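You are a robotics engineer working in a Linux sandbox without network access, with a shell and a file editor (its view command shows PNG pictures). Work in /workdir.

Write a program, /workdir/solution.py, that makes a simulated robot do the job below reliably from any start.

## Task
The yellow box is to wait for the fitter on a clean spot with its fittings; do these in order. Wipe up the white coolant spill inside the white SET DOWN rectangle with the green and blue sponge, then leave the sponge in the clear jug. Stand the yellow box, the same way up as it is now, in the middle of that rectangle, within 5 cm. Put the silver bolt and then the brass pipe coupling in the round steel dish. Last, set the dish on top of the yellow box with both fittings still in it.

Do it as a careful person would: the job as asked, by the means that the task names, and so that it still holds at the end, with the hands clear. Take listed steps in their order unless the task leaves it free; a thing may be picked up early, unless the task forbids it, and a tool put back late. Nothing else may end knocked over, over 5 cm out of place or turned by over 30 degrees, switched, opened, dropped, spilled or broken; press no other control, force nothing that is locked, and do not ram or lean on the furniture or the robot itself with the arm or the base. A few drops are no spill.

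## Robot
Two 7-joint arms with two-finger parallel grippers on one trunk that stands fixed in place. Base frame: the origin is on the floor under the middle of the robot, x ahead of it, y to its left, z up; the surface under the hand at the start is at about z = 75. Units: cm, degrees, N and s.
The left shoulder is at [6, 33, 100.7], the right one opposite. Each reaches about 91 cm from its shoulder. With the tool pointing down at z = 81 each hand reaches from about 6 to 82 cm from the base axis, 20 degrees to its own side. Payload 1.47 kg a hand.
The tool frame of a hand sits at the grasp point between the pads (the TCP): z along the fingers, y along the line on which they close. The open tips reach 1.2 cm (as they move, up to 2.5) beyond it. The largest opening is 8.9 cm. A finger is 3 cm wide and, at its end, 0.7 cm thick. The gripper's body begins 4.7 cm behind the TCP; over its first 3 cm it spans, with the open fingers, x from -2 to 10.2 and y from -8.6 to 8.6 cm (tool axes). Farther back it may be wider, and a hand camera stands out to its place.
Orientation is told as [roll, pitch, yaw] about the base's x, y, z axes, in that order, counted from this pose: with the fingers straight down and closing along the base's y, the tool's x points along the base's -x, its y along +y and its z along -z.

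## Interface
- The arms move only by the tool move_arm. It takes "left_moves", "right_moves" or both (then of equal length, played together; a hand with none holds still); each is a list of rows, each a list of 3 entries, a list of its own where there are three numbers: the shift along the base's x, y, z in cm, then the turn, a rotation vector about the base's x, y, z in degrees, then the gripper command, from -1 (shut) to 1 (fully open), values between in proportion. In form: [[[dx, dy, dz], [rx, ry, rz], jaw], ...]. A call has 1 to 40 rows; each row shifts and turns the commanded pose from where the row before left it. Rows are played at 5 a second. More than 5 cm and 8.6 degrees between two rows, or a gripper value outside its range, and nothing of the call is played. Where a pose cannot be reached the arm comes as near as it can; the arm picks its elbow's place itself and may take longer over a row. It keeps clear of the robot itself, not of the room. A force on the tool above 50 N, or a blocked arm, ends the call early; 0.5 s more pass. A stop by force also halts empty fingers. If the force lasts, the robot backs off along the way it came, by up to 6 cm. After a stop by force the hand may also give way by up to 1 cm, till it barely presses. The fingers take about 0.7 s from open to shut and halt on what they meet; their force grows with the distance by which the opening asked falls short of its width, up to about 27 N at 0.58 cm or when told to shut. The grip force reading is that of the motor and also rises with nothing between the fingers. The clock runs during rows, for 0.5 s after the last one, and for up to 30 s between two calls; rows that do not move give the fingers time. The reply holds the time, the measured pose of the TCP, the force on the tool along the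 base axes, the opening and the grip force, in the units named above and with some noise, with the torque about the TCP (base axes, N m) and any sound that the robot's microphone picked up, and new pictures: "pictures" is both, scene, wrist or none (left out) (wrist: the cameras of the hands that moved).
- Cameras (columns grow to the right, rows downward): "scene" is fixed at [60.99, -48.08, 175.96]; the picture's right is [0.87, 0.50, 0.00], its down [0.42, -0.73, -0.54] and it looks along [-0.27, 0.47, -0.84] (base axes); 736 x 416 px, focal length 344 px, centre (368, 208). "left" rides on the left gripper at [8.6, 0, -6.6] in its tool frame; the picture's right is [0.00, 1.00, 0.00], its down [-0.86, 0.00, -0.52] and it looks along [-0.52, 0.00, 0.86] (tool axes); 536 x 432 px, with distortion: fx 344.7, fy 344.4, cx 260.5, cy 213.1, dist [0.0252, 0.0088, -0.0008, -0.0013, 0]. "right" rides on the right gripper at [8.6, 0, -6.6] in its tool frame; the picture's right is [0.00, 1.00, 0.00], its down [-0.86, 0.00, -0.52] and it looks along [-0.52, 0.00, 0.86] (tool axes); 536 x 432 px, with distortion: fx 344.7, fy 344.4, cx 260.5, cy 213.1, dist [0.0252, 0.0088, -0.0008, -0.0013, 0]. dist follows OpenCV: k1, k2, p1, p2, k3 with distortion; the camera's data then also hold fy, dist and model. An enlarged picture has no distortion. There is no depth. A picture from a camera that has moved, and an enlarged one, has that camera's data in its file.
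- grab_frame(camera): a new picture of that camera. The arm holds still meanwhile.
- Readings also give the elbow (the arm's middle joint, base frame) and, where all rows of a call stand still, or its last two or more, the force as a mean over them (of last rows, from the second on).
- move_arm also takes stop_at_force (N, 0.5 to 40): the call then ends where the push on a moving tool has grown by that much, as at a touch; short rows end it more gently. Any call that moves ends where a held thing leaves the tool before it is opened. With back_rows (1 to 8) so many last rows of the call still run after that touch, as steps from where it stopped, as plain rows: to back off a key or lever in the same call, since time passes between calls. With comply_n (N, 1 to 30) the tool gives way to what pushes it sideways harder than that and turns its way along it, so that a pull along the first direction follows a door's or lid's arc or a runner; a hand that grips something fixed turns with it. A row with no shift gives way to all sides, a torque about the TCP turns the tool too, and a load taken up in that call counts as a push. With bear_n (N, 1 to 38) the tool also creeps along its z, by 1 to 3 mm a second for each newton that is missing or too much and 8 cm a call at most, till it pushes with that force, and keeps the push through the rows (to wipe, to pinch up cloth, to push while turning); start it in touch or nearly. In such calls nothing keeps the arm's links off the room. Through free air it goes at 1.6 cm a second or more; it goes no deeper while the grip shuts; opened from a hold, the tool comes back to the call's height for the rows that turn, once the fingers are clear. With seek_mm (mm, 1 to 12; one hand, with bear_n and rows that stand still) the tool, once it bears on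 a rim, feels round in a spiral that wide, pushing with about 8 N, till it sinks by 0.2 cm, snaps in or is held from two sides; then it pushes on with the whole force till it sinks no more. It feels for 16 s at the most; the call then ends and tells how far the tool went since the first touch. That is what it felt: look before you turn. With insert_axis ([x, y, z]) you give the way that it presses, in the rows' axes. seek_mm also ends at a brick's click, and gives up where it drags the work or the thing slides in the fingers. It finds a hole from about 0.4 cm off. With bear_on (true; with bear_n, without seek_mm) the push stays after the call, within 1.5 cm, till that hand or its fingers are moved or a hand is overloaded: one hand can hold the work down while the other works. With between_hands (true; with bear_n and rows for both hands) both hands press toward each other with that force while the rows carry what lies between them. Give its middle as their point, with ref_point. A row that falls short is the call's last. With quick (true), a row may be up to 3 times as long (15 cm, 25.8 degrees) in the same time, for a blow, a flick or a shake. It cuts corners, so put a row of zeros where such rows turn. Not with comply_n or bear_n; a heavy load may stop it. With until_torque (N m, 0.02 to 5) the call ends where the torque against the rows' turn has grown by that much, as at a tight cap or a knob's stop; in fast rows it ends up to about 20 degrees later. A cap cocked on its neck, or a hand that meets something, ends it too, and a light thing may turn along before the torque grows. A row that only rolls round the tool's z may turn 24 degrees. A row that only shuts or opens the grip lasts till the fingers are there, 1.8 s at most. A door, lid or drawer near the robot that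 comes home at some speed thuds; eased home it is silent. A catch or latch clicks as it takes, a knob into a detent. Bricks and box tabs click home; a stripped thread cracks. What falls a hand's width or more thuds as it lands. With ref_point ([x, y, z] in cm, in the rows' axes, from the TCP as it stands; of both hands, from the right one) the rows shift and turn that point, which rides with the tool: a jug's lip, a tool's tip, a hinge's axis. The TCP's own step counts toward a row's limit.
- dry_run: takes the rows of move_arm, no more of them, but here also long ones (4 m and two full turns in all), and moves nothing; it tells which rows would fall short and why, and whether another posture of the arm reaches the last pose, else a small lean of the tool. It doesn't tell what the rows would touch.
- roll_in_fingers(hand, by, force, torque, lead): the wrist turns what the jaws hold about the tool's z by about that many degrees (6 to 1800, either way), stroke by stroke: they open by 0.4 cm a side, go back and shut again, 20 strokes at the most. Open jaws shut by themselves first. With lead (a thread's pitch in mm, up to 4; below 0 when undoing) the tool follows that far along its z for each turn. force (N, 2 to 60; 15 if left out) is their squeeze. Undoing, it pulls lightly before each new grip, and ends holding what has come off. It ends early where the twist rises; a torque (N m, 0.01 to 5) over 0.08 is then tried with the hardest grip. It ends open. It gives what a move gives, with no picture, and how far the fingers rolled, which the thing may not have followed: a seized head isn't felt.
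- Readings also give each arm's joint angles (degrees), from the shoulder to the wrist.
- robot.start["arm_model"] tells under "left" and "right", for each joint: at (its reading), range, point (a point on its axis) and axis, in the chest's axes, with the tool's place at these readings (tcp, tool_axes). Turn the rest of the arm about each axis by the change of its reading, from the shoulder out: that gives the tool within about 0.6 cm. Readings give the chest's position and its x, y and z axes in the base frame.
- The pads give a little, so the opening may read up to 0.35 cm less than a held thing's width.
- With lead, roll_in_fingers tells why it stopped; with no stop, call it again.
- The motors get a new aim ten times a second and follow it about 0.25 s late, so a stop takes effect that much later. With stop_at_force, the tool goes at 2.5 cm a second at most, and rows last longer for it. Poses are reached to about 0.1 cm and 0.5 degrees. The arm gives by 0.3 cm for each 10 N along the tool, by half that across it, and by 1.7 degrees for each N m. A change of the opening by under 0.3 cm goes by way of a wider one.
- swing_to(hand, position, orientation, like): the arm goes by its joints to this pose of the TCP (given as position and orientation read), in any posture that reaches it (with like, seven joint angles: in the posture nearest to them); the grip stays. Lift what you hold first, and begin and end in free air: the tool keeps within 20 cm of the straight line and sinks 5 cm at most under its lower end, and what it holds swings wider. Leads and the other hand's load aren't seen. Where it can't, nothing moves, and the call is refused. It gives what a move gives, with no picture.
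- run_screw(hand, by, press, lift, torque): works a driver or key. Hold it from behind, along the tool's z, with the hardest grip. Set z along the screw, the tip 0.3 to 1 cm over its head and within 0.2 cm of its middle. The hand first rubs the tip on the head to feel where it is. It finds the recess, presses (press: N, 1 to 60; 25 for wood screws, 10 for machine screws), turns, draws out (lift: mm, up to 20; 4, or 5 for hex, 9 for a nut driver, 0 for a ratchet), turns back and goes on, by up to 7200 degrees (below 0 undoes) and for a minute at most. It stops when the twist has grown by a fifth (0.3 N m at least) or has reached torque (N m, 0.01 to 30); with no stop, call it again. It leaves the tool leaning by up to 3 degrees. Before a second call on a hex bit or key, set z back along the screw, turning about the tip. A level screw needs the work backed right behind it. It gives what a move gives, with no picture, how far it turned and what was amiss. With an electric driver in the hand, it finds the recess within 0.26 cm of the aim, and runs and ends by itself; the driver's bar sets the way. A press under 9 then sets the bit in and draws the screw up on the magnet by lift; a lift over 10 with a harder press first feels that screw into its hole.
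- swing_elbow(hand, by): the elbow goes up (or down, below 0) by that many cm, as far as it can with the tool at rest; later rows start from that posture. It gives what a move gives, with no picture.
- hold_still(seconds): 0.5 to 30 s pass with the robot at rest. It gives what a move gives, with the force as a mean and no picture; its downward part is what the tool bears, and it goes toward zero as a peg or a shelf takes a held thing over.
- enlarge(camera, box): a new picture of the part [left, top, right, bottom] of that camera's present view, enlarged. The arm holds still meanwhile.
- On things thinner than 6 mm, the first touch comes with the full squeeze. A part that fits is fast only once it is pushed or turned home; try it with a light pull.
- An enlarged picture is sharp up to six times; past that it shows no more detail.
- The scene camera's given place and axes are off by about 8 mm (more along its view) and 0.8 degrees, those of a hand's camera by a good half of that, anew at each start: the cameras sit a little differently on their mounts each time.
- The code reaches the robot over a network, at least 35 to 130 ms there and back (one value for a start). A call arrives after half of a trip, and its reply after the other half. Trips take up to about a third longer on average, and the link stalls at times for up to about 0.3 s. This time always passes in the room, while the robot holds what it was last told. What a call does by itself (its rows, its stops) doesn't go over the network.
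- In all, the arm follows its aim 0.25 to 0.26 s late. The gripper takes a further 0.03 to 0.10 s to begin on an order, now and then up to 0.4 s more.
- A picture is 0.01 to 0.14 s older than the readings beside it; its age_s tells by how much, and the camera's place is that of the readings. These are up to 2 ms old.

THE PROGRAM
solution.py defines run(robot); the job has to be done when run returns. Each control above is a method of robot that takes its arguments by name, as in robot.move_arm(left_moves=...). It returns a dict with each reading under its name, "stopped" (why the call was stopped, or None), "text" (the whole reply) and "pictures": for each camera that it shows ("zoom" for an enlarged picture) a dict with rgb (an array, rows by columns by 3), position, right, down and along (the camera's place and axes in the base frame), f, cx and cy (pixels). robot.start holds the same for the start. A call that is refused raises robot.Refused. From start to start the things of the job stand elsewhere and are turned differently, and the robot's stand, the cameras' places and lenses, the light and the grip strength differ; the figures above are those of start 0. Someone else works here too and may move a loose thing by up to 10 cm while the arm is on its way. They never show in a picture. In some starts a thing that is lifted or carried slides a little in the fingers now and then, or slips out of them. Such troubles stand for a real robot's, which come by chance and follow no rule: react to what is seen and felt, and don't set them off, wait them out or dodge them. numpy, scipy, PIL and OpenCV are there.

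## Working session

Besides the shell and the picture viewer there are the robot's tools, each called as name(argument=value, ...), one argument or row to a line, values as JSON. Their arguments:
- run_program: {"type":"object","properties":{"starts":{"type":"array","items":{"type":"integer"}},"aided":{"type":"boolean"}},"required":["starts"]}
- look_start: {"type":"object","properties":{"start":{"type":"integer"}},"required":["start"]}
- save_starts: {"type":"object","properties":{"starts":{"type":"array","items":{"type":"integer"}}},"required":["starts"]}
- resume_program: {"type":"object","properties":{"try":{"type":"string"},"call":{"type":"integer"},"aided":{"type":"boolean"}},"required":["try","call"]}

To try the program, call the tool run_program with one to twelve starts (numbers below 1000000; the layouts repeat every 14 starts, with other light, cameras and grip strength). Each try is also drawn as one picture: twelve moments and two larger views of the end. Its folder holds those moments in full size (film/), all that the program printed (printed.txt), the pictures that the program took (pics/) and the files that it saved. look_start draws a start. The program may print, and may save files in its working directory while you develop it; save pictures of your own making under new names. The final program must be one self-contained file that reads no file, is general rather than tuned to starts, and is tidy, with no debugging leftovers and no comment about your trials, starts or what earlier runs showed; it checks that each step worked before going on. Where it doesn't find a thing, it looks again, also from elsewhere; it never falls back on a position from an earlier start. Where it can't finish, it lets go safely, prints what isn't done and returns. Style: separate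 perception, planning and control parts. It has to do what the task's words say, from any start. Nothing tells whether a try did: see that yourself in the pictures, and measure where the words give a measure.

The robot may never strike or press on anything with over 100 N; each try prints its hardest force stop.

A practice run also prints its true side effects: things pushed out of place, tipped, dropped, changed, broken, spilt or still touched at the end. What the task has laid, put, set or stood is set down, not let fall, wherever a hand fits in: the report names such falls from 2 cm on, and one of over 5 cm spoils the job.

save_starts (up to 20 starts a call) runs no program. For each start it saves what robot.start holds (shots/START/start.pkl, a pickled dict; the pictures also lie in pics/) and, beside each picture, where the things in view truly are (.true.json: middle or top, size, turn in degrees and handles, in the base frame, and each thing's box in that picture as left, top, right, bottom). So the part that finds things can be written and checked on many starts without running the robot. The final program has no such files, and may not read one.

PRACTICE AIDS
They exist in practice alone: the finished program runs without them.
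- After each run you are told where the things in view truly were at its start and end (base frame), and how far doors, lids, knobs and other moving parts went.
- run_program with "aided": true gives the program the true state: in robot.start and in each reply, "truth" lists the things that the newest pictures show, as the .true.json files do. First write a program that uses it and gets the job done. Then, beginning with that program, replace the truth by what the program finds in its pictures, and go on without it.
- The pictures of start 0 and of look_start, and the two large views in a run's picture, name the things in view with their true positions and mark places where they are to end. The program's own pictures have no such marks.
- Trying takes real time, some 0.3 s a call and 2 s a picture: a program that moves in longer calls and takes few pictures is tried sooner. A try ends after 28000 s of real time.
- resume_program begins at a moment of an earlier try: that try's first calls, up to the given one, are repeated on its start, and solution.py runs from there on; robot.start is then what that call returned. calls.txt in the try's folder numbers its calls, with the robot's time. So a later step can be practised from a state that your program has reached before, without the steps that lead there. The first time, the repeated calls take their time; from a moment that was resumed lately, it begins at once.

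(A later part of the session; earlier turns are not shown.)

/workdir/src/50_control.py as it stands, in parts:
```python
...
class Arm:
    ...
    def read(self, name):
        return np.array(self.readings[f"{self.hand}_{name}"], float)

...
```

```bash
cd /workdir && cat src/30_paths.py src/50_control.py && cat dev/spy.py dev/load.py dev/mk.sh dev/mont.py dev/e5.py
```

```text
# ======================================================================================================
# Planning: the robot's shape, obstacles and paths
# ======================================================================================================

JOINT_MARGIN = 6.0
STRAIGHTEST_ELBOW = 32.0
TURN_WEIGHT = 20.0      # cm that a radian counts for when solving for joints


def tip_reach(gap):
    """How far the fingertips stand out beyond the TCP."""
    return float(np.interp(gap, (0.0, 2.4, 4.5, 5.8, 7.5, FULL_GAP), (2.35, 2.5, 2.38, 2.15, 1.75, 1.2)))


def hand_balls(gap):
    """Balls (x, y, z, radius) in the tool frame that fill the hand."""
    tip, pad = tip_reach(gap), gap / 2
    gaps = (0.0, 3.1, 5.8, FULL_GAP)
    link_y, link_z = np.interp(gap, gaps, (4.4, 5.9, 7.0, 7.9)), np.interp(gap, gaps, (-3.9, -4.5, -5.5, -6.9))
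    half = [(x, pad + 0.35, tip - 0.35, 0.35) for x in (-1.2, 0.0, 1.2)]
    half += [(x, pad + 0.7, tip - back, 0.7) for x in (-0.9, 0.9) for back in (1.5, 3.0)]
    half += [(x, pad + 0.95, tip - 4.6, 0.7) for x in (-0.7, 0.7)]
    half += [(0.0, (pad + 0.95 + link_y) / 2, (tip - 4.6 + link_z) / 2, 0.8), (0.0, link_y, link_z, 0.8)]
    half += [(0.0, 2.9, -7.0, 2.4), (0.0, 2.0, -10.5, 3.2), (0.0, 1.2, -14.0, 3.9)]
    middle = [(0.0, 0.0, -7.0, 2.4), (0.0, 0.0, -19.0, 5.0), (0.0, 0.0, -24.5, 5.5),
              (-4.0, 0.0, -9.3, 2.1), (-4.0, 0.0, -11.0, 2.1), (9.2, 0.0, -8.2, 2.0), (5.5, 0.0, -10.8, 1.2)]
    return np.array(half + [(x, -y, z, r) for x, y, z, r in half] + middle)


class ArmModel:
    """Kinematics of one arm."""

    LINK_RADII = np.array([7.0, 7.0, 8.0, 6.5, 6.0, 6.0, 6.0, 5.5, 5.5, 6.0])

    def __init__(self, model, chest):
        self.rest = np.array(model["at"], float)
        self.low, self.high = np.array(model["range"], float).T
        self.points = chest.to_world(model["point"])
        self.axes = np.array(model["axis"], float) @ chest.R.T
        self.axes /= np.linalg.norm(self.axes, axis=1, keepdims=True)
        self.tool = chest @ Pose(np.array(model["tcp"], float),
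                                 Rotation.from_matrix(np.array(model["tool_axes"], float).T).as_matrix())
        self.cross = np.cross(np.eye(3), self.axes[:, None, :])
        self.shoulder = self.points[0]

    def forward(self, joints):
        """The tool's pose, and a point on and the axis of each joint."""
        angles = np.radians(joints - self.rest)[:, None, None]
        turns = np.eye(3) + np.sin(angles) * self.cross + (1 - np.cos(angles)) * (self.cross @ self.cross)
        R, shift = np.eye(3), np.zeros(3)
        points, axes = np.empty((7, 3)), np.empty((7, 3))
        for i in range(7):
            points[i], axes[i] = R @ self.points[i] + shift, R @ self.axes[i]
            R = R @ turns[i]
            shift = points[i] - R @ self.points[i]
        return Pose(shift, R) @ self.tool, points, axes

    def allows(self, joints):
        return bool(np.all((joints > self.low + JOINT_MARGIN) & (joints < self.high - JOINT_MARGIN)))

    def solve(self, joints, goal, rounds=8):
        """Joints that reach the goal with the least motion, as the robot's own choice does; or None."""
        for _ in range(rounds):
            tool, points, axes = self.forward(joints)
            twist = cv2.Rodrigues(goal.R @ tool.R.T)[0].ravel()
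            error = np.concatenate([goal.p - tool.p, TURN_WEIGHT * twist])
            if error @ error < 0.04:
                return joints
            lever = tool.p - points
            linear = axes[:, (1, 2, 0)] * lever[:, (2, 0, 1)] - axes[:, (2, 0, 1)] * lever[:, (1, 2, 0)]
            jacobian = np.vstack([linear.T, TURN_WEIGHT * axes.T])
            change = np.degrees(jacobian.T @ np.linalg.solve(jacobian @ jacobian.T + 2.0 * np.eye(6), error))
            joints = joints + change * min(1.0, 25.0 / np.abs(change).max())
        return None

    def posture(self, goal, wrist=(0.0, 70.0)):
        """Joints for the goal with the elbow up and joints five and six near the given angles; or None."""
        towards = heading_of(goal.backed(24.7).p - self.shoulder) * np.sign(self.axes[0, 2])
        joints = np.array([towards, 10.0, 0.0, 100.0, *wrist, 0.0])
        joints[6] = heading_of((self.forward(joints)[0].R.T @ goal.R)[:, 0]) * np.sign(self.axes[6] @ self.tool.R[:, 2])
        joints = self.solve(joints, goal, rounds=40)
        if joints is None:
            return None
        joints[6] = wrap(joints[6])
        return joints if self.allows(joints) and joints[3] > STRAIGHTEST_ELBOW else None

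    def follow(self, joints, poses):
        """The joints at each of the poses, or None where the arm can't keep to them in comfort."""
        track = []
        for pose in poses:
            after = self.solve(joints, pose)
            if after is None or not self.allows(after) or np.abs(after - joints).max() > 35.0:
                return None
            if after[3] < min(STRAIGHTEST_ELBOW, joints[3] - 0.5):
                return None
            joints = after
            track.append(joints)
        return track

    def balls(self, joints, tool_balls):
        """Balls in the base frame that fill the arm's links, and then the given ones of the tool frame."""
        tool, points, axes = self.forward(joints)
        elbow, wrist = points[3], points[4]
        forearm = axes[4] * np.sign(axes[4] @ (elbow - wrist))
        links = [(self.shoulder + points[2]) / 2, points[2], elbow]
        links += [wrist + along * forearm for along in (30.0, 22.0, 14.0, 7.0)]
        links += [wrist + 3.0 * axes[5], wrist - 3.0 * axes[5], wrist]
        centres = np.vstack([links, tool.to_world(tool_balls[:, :3])])
        return np.column_stack([centres, np.concatenate([self.LINK_RADII, tool_balls[:, 3]])])


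@dataclass(frozen=True, eq=False)
class Block:
    """A cuboid obstacle that stands on its pose's origin."""
    pose: Pose
    size: tuple

    def distance(self, points):
        half = np.array(self.size) / 2
        out = np.abs(self.pose.to_local(points) - half * UP) - half
        return np.linalg.norm(np.maximum(out, 0.0), axis=-1) + np.minimum(out.max(axis=-1), 0.0)


@dataclass(frozen=True, eq=False)
class Drum:
    """An upright cylindrical obstacle."""
    foot: np.ndarray
    radius: float
    height: float

    def distance(self, points):
        offset = points - self.foot
        side, top = np.hypot(offset[..., 0], offset[..., 1]) - self.radius, offset[..., 2] - self.height
        return np.hypot(np.maximum(side, 0.0), np.maximum(top, 0.0)) + np.minimum(np.maximum(side, top), 0.0)


@dataclass(frozen=True, eq=False)
class Balls:
    """An obstacle made of balls, such as the other arm."""
    balls: np.ndarray

    def distance(self, points):
        apart = np.linalg.norm(points[..., None, :] - self.balls[:, :3], axis=-1)
        return (apart - self.balls[:, 3]).min(axis=-1)


def clearance(balls, obstacles):
    """The narrowest gap between the balls (..., n, 4) and the obstacles."""
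    gaps = [(obstacle.distance(balls[..., :3]) - balls[..., 3]).min(axis=-1) for obstacle in obstacles]
    return np.min(gaps, axis=0)


@dataclass(frozen=True, eq=False)
class Course:
    """Where an arm will be after some poses, and the least room that it has on the way."""
    model: ArmModel
    pose: Pose
    joints: np.ndarray
    poses: tuple = ()
    room: float = np.inf

    def restarted(self):
        return replace(self, poses=(), room=np.inf)

    def along(self, poses, shape, obstacles, margin):
        """The course continued through the poses, or None. A tight start may be left, but not made tighter."""
        if not poses:
            return self
        track = self.model.follow(self.joints, poses)
        if track is None:
            return None
        balls = np.array([self.model.balls(joints, shape) for joints in [self.joints] + track])
        links = balls[:, :len(ArmModel.LINK_RADII)]
        room = np.minimum(clearance(balls, obstacles), (links[..., 2] - links[..., 3]).min(axis=1) - BENCH_Z)
        if room[1:].min() < min(margin, room[0] - 0.2) or room[-1] < min(margin, room[0] + 0.5):
            return None
        return replace(self, pose=poses[-1], joints=track[-1], poses=self.poses + tuple(poses),
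                       room=min(self.room, room[1:].min()))

    def straight(self, goal, shape, obstacles, margin=0.3, step=2.0):
        return self.along(leg(self.pose, goal, step), shape, obstacles, margin)

    def travel(self, goal, shape, obstacles, margin=2.0, step=4.5):
        """The course continued to the goal by the lowest free way up, across and down; or None."""
        if clearance(place_balls(goal, shape), obstacles) < margin:
            return None
        lowest = min(self.pose.p[2], goal.p[2])
        for height in [lowest] + [z for z in BENCH_Z + np.array([12.0, 22.0, 30.0, 38.0, 46.0]) if z > lowest + 2]:
            first = self.pose.at_height(max(height, self.pose.p[2]))
            last = goal.at_height(max(height, goal.p[2]))
            for long_way in (False, True):
                poses = leg(self.pose, first, step) + leg(first, last, step, long_way) + leg(last, goal, step)
                course = self.along(poses, shape, obstacles, margin)
                if course:
                    return course
        return None


def place_balls(pose, balls):
    return np.column_stack([pose.to_world(balls[:, :3]), balls[:, 3]])


# ======================================================================================================
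# Control
# ======================================================================================================

STILL = ([0.0, 0.0, 0.0], [0.0, 0.0, 0.0])
MOST_ROWS = 40


class Arm:
    """One arm with its hand and camera. The newest readings are shared by both arms."""

    def __init__(self, robot, readings, hand):
        self.robot, self.readings, self.hand = robot, readings, hand
        chest = Pose(np.array(readings["chest position"], float), np.array(readings["chest axes"], float).T)
        self.model = ArmModel(robot.start["arm_model"][hand], chest)
        self.aim = self.pose
        self.asked_gap = FULL_GAP

    def read(self, name):
        return np.array(self.readings[f"{self.hand}_{name}"], float)

    @property
    def pose(self):
        turned = Rotation.from_euler("xyz", self.read("orientation"), degrees=True).as_matrix()
        return Pose(self.read("position"), turned @ FINGERS_DOWN)

    @property
    def gap(self):
        return float(self.read("finger_gap"))

    @property
    def course(self):
        """An empty course that starts where the arm is."""
        return Course(self.model, self.aim, self.read("joint angles"))

    def note(self, reply):
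        self.readings.update({name: value for name, value in reply.items() if name != "pictures"})
        return reply

    def play(self, poses, rest_rows=0, **options):
        """Go through the poses; tells why the robot stopped early, or None."""
        jaw = float(np.clip(2 * self.asked_gap / FULL_GAP - 1, -1.0, 1.0))
        rows = [[(b.p - a.p).tolist(), Rotation.from_matrix(b.R @ a.R.T).as_rotvec(degrees=True).tolist(), jaw]
                for a, b in zip([self.aim, *poses], poses)]
        rows += [[*STILL, jaw]] * rest_rows
        for first in range(0, len(rows), MOST_ROWS):
            reply = self.note(self.robot.move_arm(**{f"{self.hand}_moves": rows[first:first + MOST_ROWS]}, **options))
            if reply["stopped"]:
                self.aim = self.pose
                return reply["stopped"]
        if poses:
            self.aim = poses[-1]
        if np.linalg.norm(self.pose.p - self.aim.p) > 1.5:
            self.aim = self.pose
            return "the arm fell short"
        return None

    def set_gap(self, gap):
        rows = 2 + int(abs(gap - self.gap) / 2.5)
        self.asked_gap = gap
        return self.play([], rest_rows=rows)

    def swing(self, goal, joints):
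        """Go to the goal by the joints; tells why that didn't happen, or None."""
        angles = Rotation.from_matrix(goal.R @ FINGERS_DOWN.T).as_euler("xyz", degrees=True)
        try:
            reply = self.note(self.robot.swing_to(hand=self.hand, position=goal.p.tolist(),
                                                  orientation=angles.tolist(), like=joints.tolist()))
        except self.robot.Refused as refusal:
            return str(refusal)
        self.aim = self.pose if reply["stopped"] else goal
        return reply["stopped"]


class Spy:
    """dev only: logs calls, pictures and the truth"""
    def __init__(s, robot):
        s._r=robot; s.start=robot.start; s.Refused=robot.Refused; s.log=[]; s.T={}; s.n=0; s.tag='start'; s.f=open('trace.txt','w'); s.keep(robot.start)
    def keep(s,r):
        for t in r.get('truth') or []:
            o=s.T.get(t['name']); k='centre' if 'centre' in t else 'top'
            if o is not None and np.linalg.norm(np.subtract(o[k],t[k]))>0.45 or (o is not None and abs(wrap(o.get('yaw',0)-t.get('yaw',0)))>4):
                s.f.write(f"      TRUTH {t['name']} {o[k]} -> {t[k]} yaw {t.get('yaw')} tilt {t.get('tilt')}\n")
            s.T[t['name']]=t
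        for c,p in (r.get('pictures') or {}).items():
            p=dict(p); ok,buf=cv2.imencode('.png',p.pop('rgb')); p['png']=buf
            s.log.append(dict(tag=s.tag,n=s.n,cam=c,pic=p,T=dict(s.T),last={k:v for k,v in r.items() if k not in('pictures','text','arm_model','truth')}))
    def __getattr__(s,name):
        fn=getattr(s._r,name)
        def call(**k):
            s.n+=1
            try: r=fn(**k)
            except s.Refused as e:
                s.f.write(f'{s.n} {name} REFUSED {e}\n'); s.f.flush(); raise
            h=k.get('hand') or k.get('camera') or ('left' if 'left_moves' in k else 'right' if 'right_moves' in k else None)
            o={a:(len(b) if a.endswith('moves') else np.round(b,0).tolist() if isinstance(b,list) else b) for a,b in k.items() if a not in('hand','position','orientation')}
            line=f"{s.n} t{r.get('t')} {name} {o}"
            for h in ([h] if h in HANDS else HANDS if name=='hold_still' else []):
                if h+'_position' in r and name not in('grab_frame','enlarge'): line+=f" {h[0]} p{r[h+'_position']} o{r[h+'_orientation']} F{r[h+'_force']} T{r[h+'_torque']} gap{r[h+'_finger_gap']} g{r[h+'_grasp_force']} q{np.round(r[h+'_joint angles']).astype(int).tolist()}".replace(', ',',')
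            if r.get('stopped'): line+=' STOP '+str(r['stopped'])
            known=('t:','left_','right_','chest','left joints','right joints','stopped')
            extra=[l for l in r.get('text','').split('\n') if l and not l.startswith(known) and 'picture' not in l]
            if extra: line+=' | '+' | '.join(extra)[:300]
            s.f.write(line+'\n'); s.keep(r); s.f.flush()
            return r
        return call
    def save(s):
        import pickle; pickle.dump(s.log,open('log.pkl','wb'))
import glob,sys,pickle,time
import numpy as np
np.set_printoptions(precision=2,suppress=True,linewidth=170)
for _f in sorted(glob.glob('/workdir/src/*.py')): exec(compile(open(_f).read(),_f,'exec'),globals())
def load_start(s): return pickle.load(open(f'/workdir/shots/{s}/start.pkl','rb'))
#!/bin/bash
# mk.sh [extra files]: builds solution.py
cd /workdir; cat src/*.py "$@" > solution.py; python3 -m py_compile solution.py && wc -l solution.py
import sys
from PIL import Image, ImageDraw
out=sys.argv[1]; cols=int(sys.argv[2]); fs=sys.argv[3:]
ims=[Image.open(f).convert('RGB') for f in fs]
w=max(i.width for i in ims); h=max(i.height for i in ims)
rows=(len(ims)+cols-1)//cols
M=Image.new('RGB',(w*cols,h*rows))
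for k,(i,f) in enumerate(zip(ims,fs)):
    ImageDraw.Draw(i).text((4,4),f.split('/')[-1][:-4],fill=(255,0,255))
    M.paste(i,((k%cols)*w,(k//cols)*h))
if M.width>1700: M=M.resize((1700,M.height*1700//M.width),Image.LANCZOS)
M.save(out)
def run(robot):
    robot=Spy(robot); T=robot.T
    rd=dict(robot.start); L,R=[Arm(robot,rd,h) for h in HANDS]
    g=np.array(T['fixture table set-down area']['top'])
    def view(arm,tag,p,*a):
        goal=Pose(np.array(p,float),tool_axes(*a)); q=arm.model.posture(goal)
        if q is None: print(tag,'no posture'); return
        why=arm.swing(goal,q)
        if why: print(tag,why)
        robot.tag=tag; r=robot.grab_frame(camera=arm.hand)
        e=arm.pose.p-goal.p
    at=lambda n,z:np.array([*T[n]['centre'][:2],z])
    view(L,'L1',g+[-20,6,44],35,18)
    view(R,'R1',g+[-20,-46,44],-30,18)
    view(R,'R2',g+[-16,-26,38],-180,20)
    view(L,'L2',g+[-8,10,36],180,20)
    view(R,'Rd',at('steel parts dish',104)+[-5,0,0],180,0)
    j=at('measuring jug',105)
    view(L,'Lj1',j,180,0)
    view(L,'Lj2',j+[3,-6,5],100,5)
    view(R,'Rb',at('bolt',104)+[0,0,0],-120,0)
    robot.save()
```

```bash
cd /workdir && cat > dev/surv.py <<'EOF'
exec(open('/workdir/dev/load.py').read())
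def load_log(path):
    L=pickle.load(open(path,'rb'))
    for e in L:
        e['pic']['rgb']=cv2.imdecode(e['pic'].pop('png'),1)
    return L
def survey(s):
    return load_log(glob.glob(f'/workdir/runs/00[78]_start{s}/log.pkl')[0])
def montage(ims,out,cols,labels=None,maxw=1700):
    w=max(i.shape[1] for i in ims); h=max(i.shape[0] for i in ims)
    rows=(len(ims)+cols-1)//cols
    M=np.zeros((h*rows,w*cols,3),np.uint8)
    for k,i in enumerate(ims):
        if i.ndim==2: i=np.dstack([i]*3)
        i=np.ascontiguousarray(np.clip(i,0,255).astype(np.uint8))
        if labels: cv2.putText(i,str(labels[k]),(4,14),0,0.5,(255,0,255),1,cv2.LINE_AA)
        M[(k//cols)*h:(k//cols)*h+i.shape[0],(k%cols)*w:(k%cols)*w+i.shape[1]]=i
    if M.shape[1]>maxw: M=cv2.resize(M,(maxw,M.shape[0]*maxw//M.shape[1]),interpolation=cv2.INTER_AREA)
    cv2.imwrite(out,M[:,:,::-1])
EOF
python3 - <<'EOF'
exec(open('/workdir/dev/surv.py').read())
L=survey(103)
print([(e['tag'],e['cam']) for e in L])
print({k:v for k,v in L[3]['pic'].items() if k!='rgb'})
print({k:v for k,v in L[0]['pic'].items() if k!='rgb'})
for k,v in L[-1]['T'].items(): print(v)
montage([e['pic']['rgb'] for e in L[3:]]+[cv2.resize(L[0]['pic']['rgb'],(536,303))],'/workdir/v/a.png',3,[e['tag'] for e in L[3:]]+['scene'])
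EOF
```

```text
[('start', 'scene'), ('start', 'right'), ('start', 'left'), ('L1', 'left'), ('R1', 'right'), ('R2', 'right'), ('L2', 'left'), ('Rd', 'right'), ('Lj1', 'left'), ('Lj2', 'left'), ('Rb', 'right')]
{'position': array([ 36.07,  24.49, 127.94]), 'right': array([-0.57,  0.82,  0.  ]), 'down': array([0.8 , 0.56, 0.23]), 'along': array([ 0.18,  0.13, -0.97]), 'f': 344.7, 'cx': 260.5, 'cy': 213.1, 'fy': 344.4, 'dist': array([ 0.03,  0.01, -0.  , -0.  ,  0.  ]), 'model': 'radial', 'age_s': 0.047}
{'position': array([119.69,  38.65, 149.97]), 'right': array([-0.45,  0.89,  0.  ]), 'down': array([ 0.56,  0.28, -0.78]), 'along': array([-0.7 , -0.35, -0.62]), 'f': 398.3, 'cx': 368.0, 'cy': 208.0, 'age_s': 0.046}
{'name': 'sponge', 'centre': [56.4, -9.0, 76.6], 'corners': [[52.0, -12.1, 75.3], [60.9, -11.9, 76.7], [60.8, -5.9, 75.3], [51.9, -6.1, 75.3]], 'top_z': 78.2}
{'name': 'measuring jug', 'centre': [31.2, 19.0, 82.2], 'size': [17.3, 12.0, 14.5], 'yaw': -103.0, 'tilt': 0, 'foot_top_z': [75.0, 89.5], 'handles': [[29.4, 11.1, 83.0]]}
{'name': 'yellow box', 'centre': [57.0, -27.2, 85.8], 'size': [15.6, 25.0, 21.6], 'yaw': 0.0, 'tilt': 0, 'foot_top_z': [75.0, 96.6]}
{'name': 'fixture table set-down area', 'top': [61.0, 22.0, 75.0], 'size': [21.6, 42.0], 'yaw': 180.0}
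{'name': 'bolt', 'centre': [28.5, -7.7, 75.9], 'size': [5.8, 2.0, 1.7], 'yaw': 27.0, 'tilt': 0, 'foot_top_z': [75.0, 76.7]}
{'name': 'steel parts dish', 'centre': [31.7, -23.8, 77.1], 'size': [15.0, 14.6, 4.2], 'yaw': 90.0, 'tilt': 0, 'foot_top_z': [75.0, 79.2]}
{'name': 'brass coupling', 'centre': [46.9, -6.1, 76.4], 'size': [5.2, 3.1, 2.7], 'yaw': 84.0, 'tilt': 0, 'foot_top_z': [75.0, 77.7]}
{'name': 'outer green start button', 'centre': [57.5, 53.7, 81.8], 'handles': [[57.5, 53.7, 82.2]], 'moves': 'slides', 'axis': [0.0, 0.0, -1.0], 'now': -0.0, 'shut_open': [0.0, 0.4]}
{'name': 'blue reset button', 'centre': [63.5, 53.7, 81.8], 'handles': [[63.5, 53.7, 82.2]], 'moves': 'slides', 'axis': [0.0, 0.0, -1.0], 'now': -0.0, 'shut_open': [0.0, 0.4]}
{'name': 'red emergency stop', 'centre': [70.5, 53.7, 83.6], 'handles': [[70.5, 53.7, 84.1]], 'moves': 'slides', 'axis': [0.0, 0.0, -1.0], 'now': 0.0, 'shut_open': [0.0, 0.8]}
{'name': 'power switch', 'centre': [77.5, 53.7, 82.4], 'handles': [[77.5, 53.7, 82.9]], 'moves': 'turns', 'axis': [0.0, 0.0, -1.0], 'pivot': [77.5, 53.7, 81.3], 'now': 90.0, 'shut_open': [0.0, 90.0]}
```

View /workdir/v/a.png

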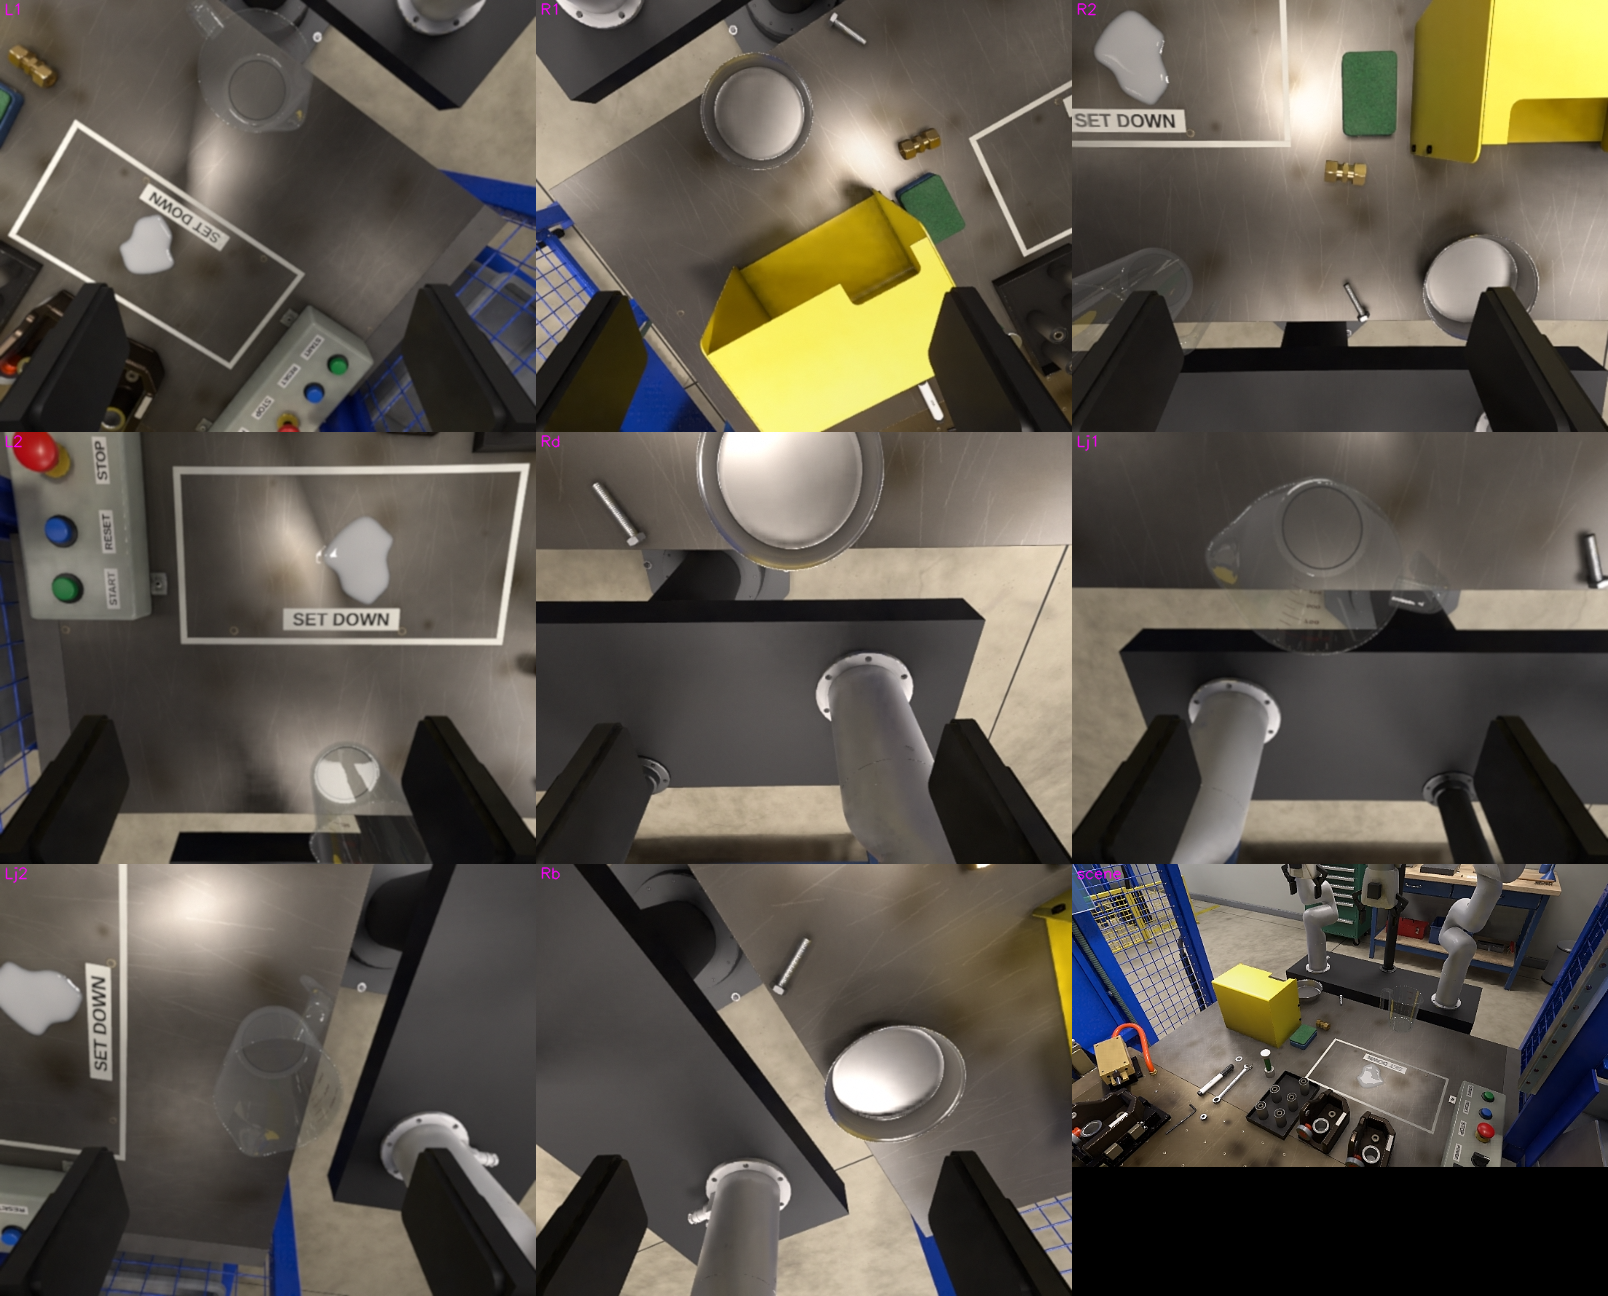

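```bash
cd /workdir && python3 - <<'EOF'
exec(open('/workdir/dev/surv.py').read())
S={s:survey(s) for s in range(101,114)}
for tag in ('L1','R1','R2'):
    ims=[[e for e in S[s] if e['tag']==tag][0]['pic']['rgb'] for s in list(S)[:12]]
    montage(ims,f'/workdir/v/{tag}.png',4,list(S),maxw=1900)
EOF
```

```text
(no output)
```

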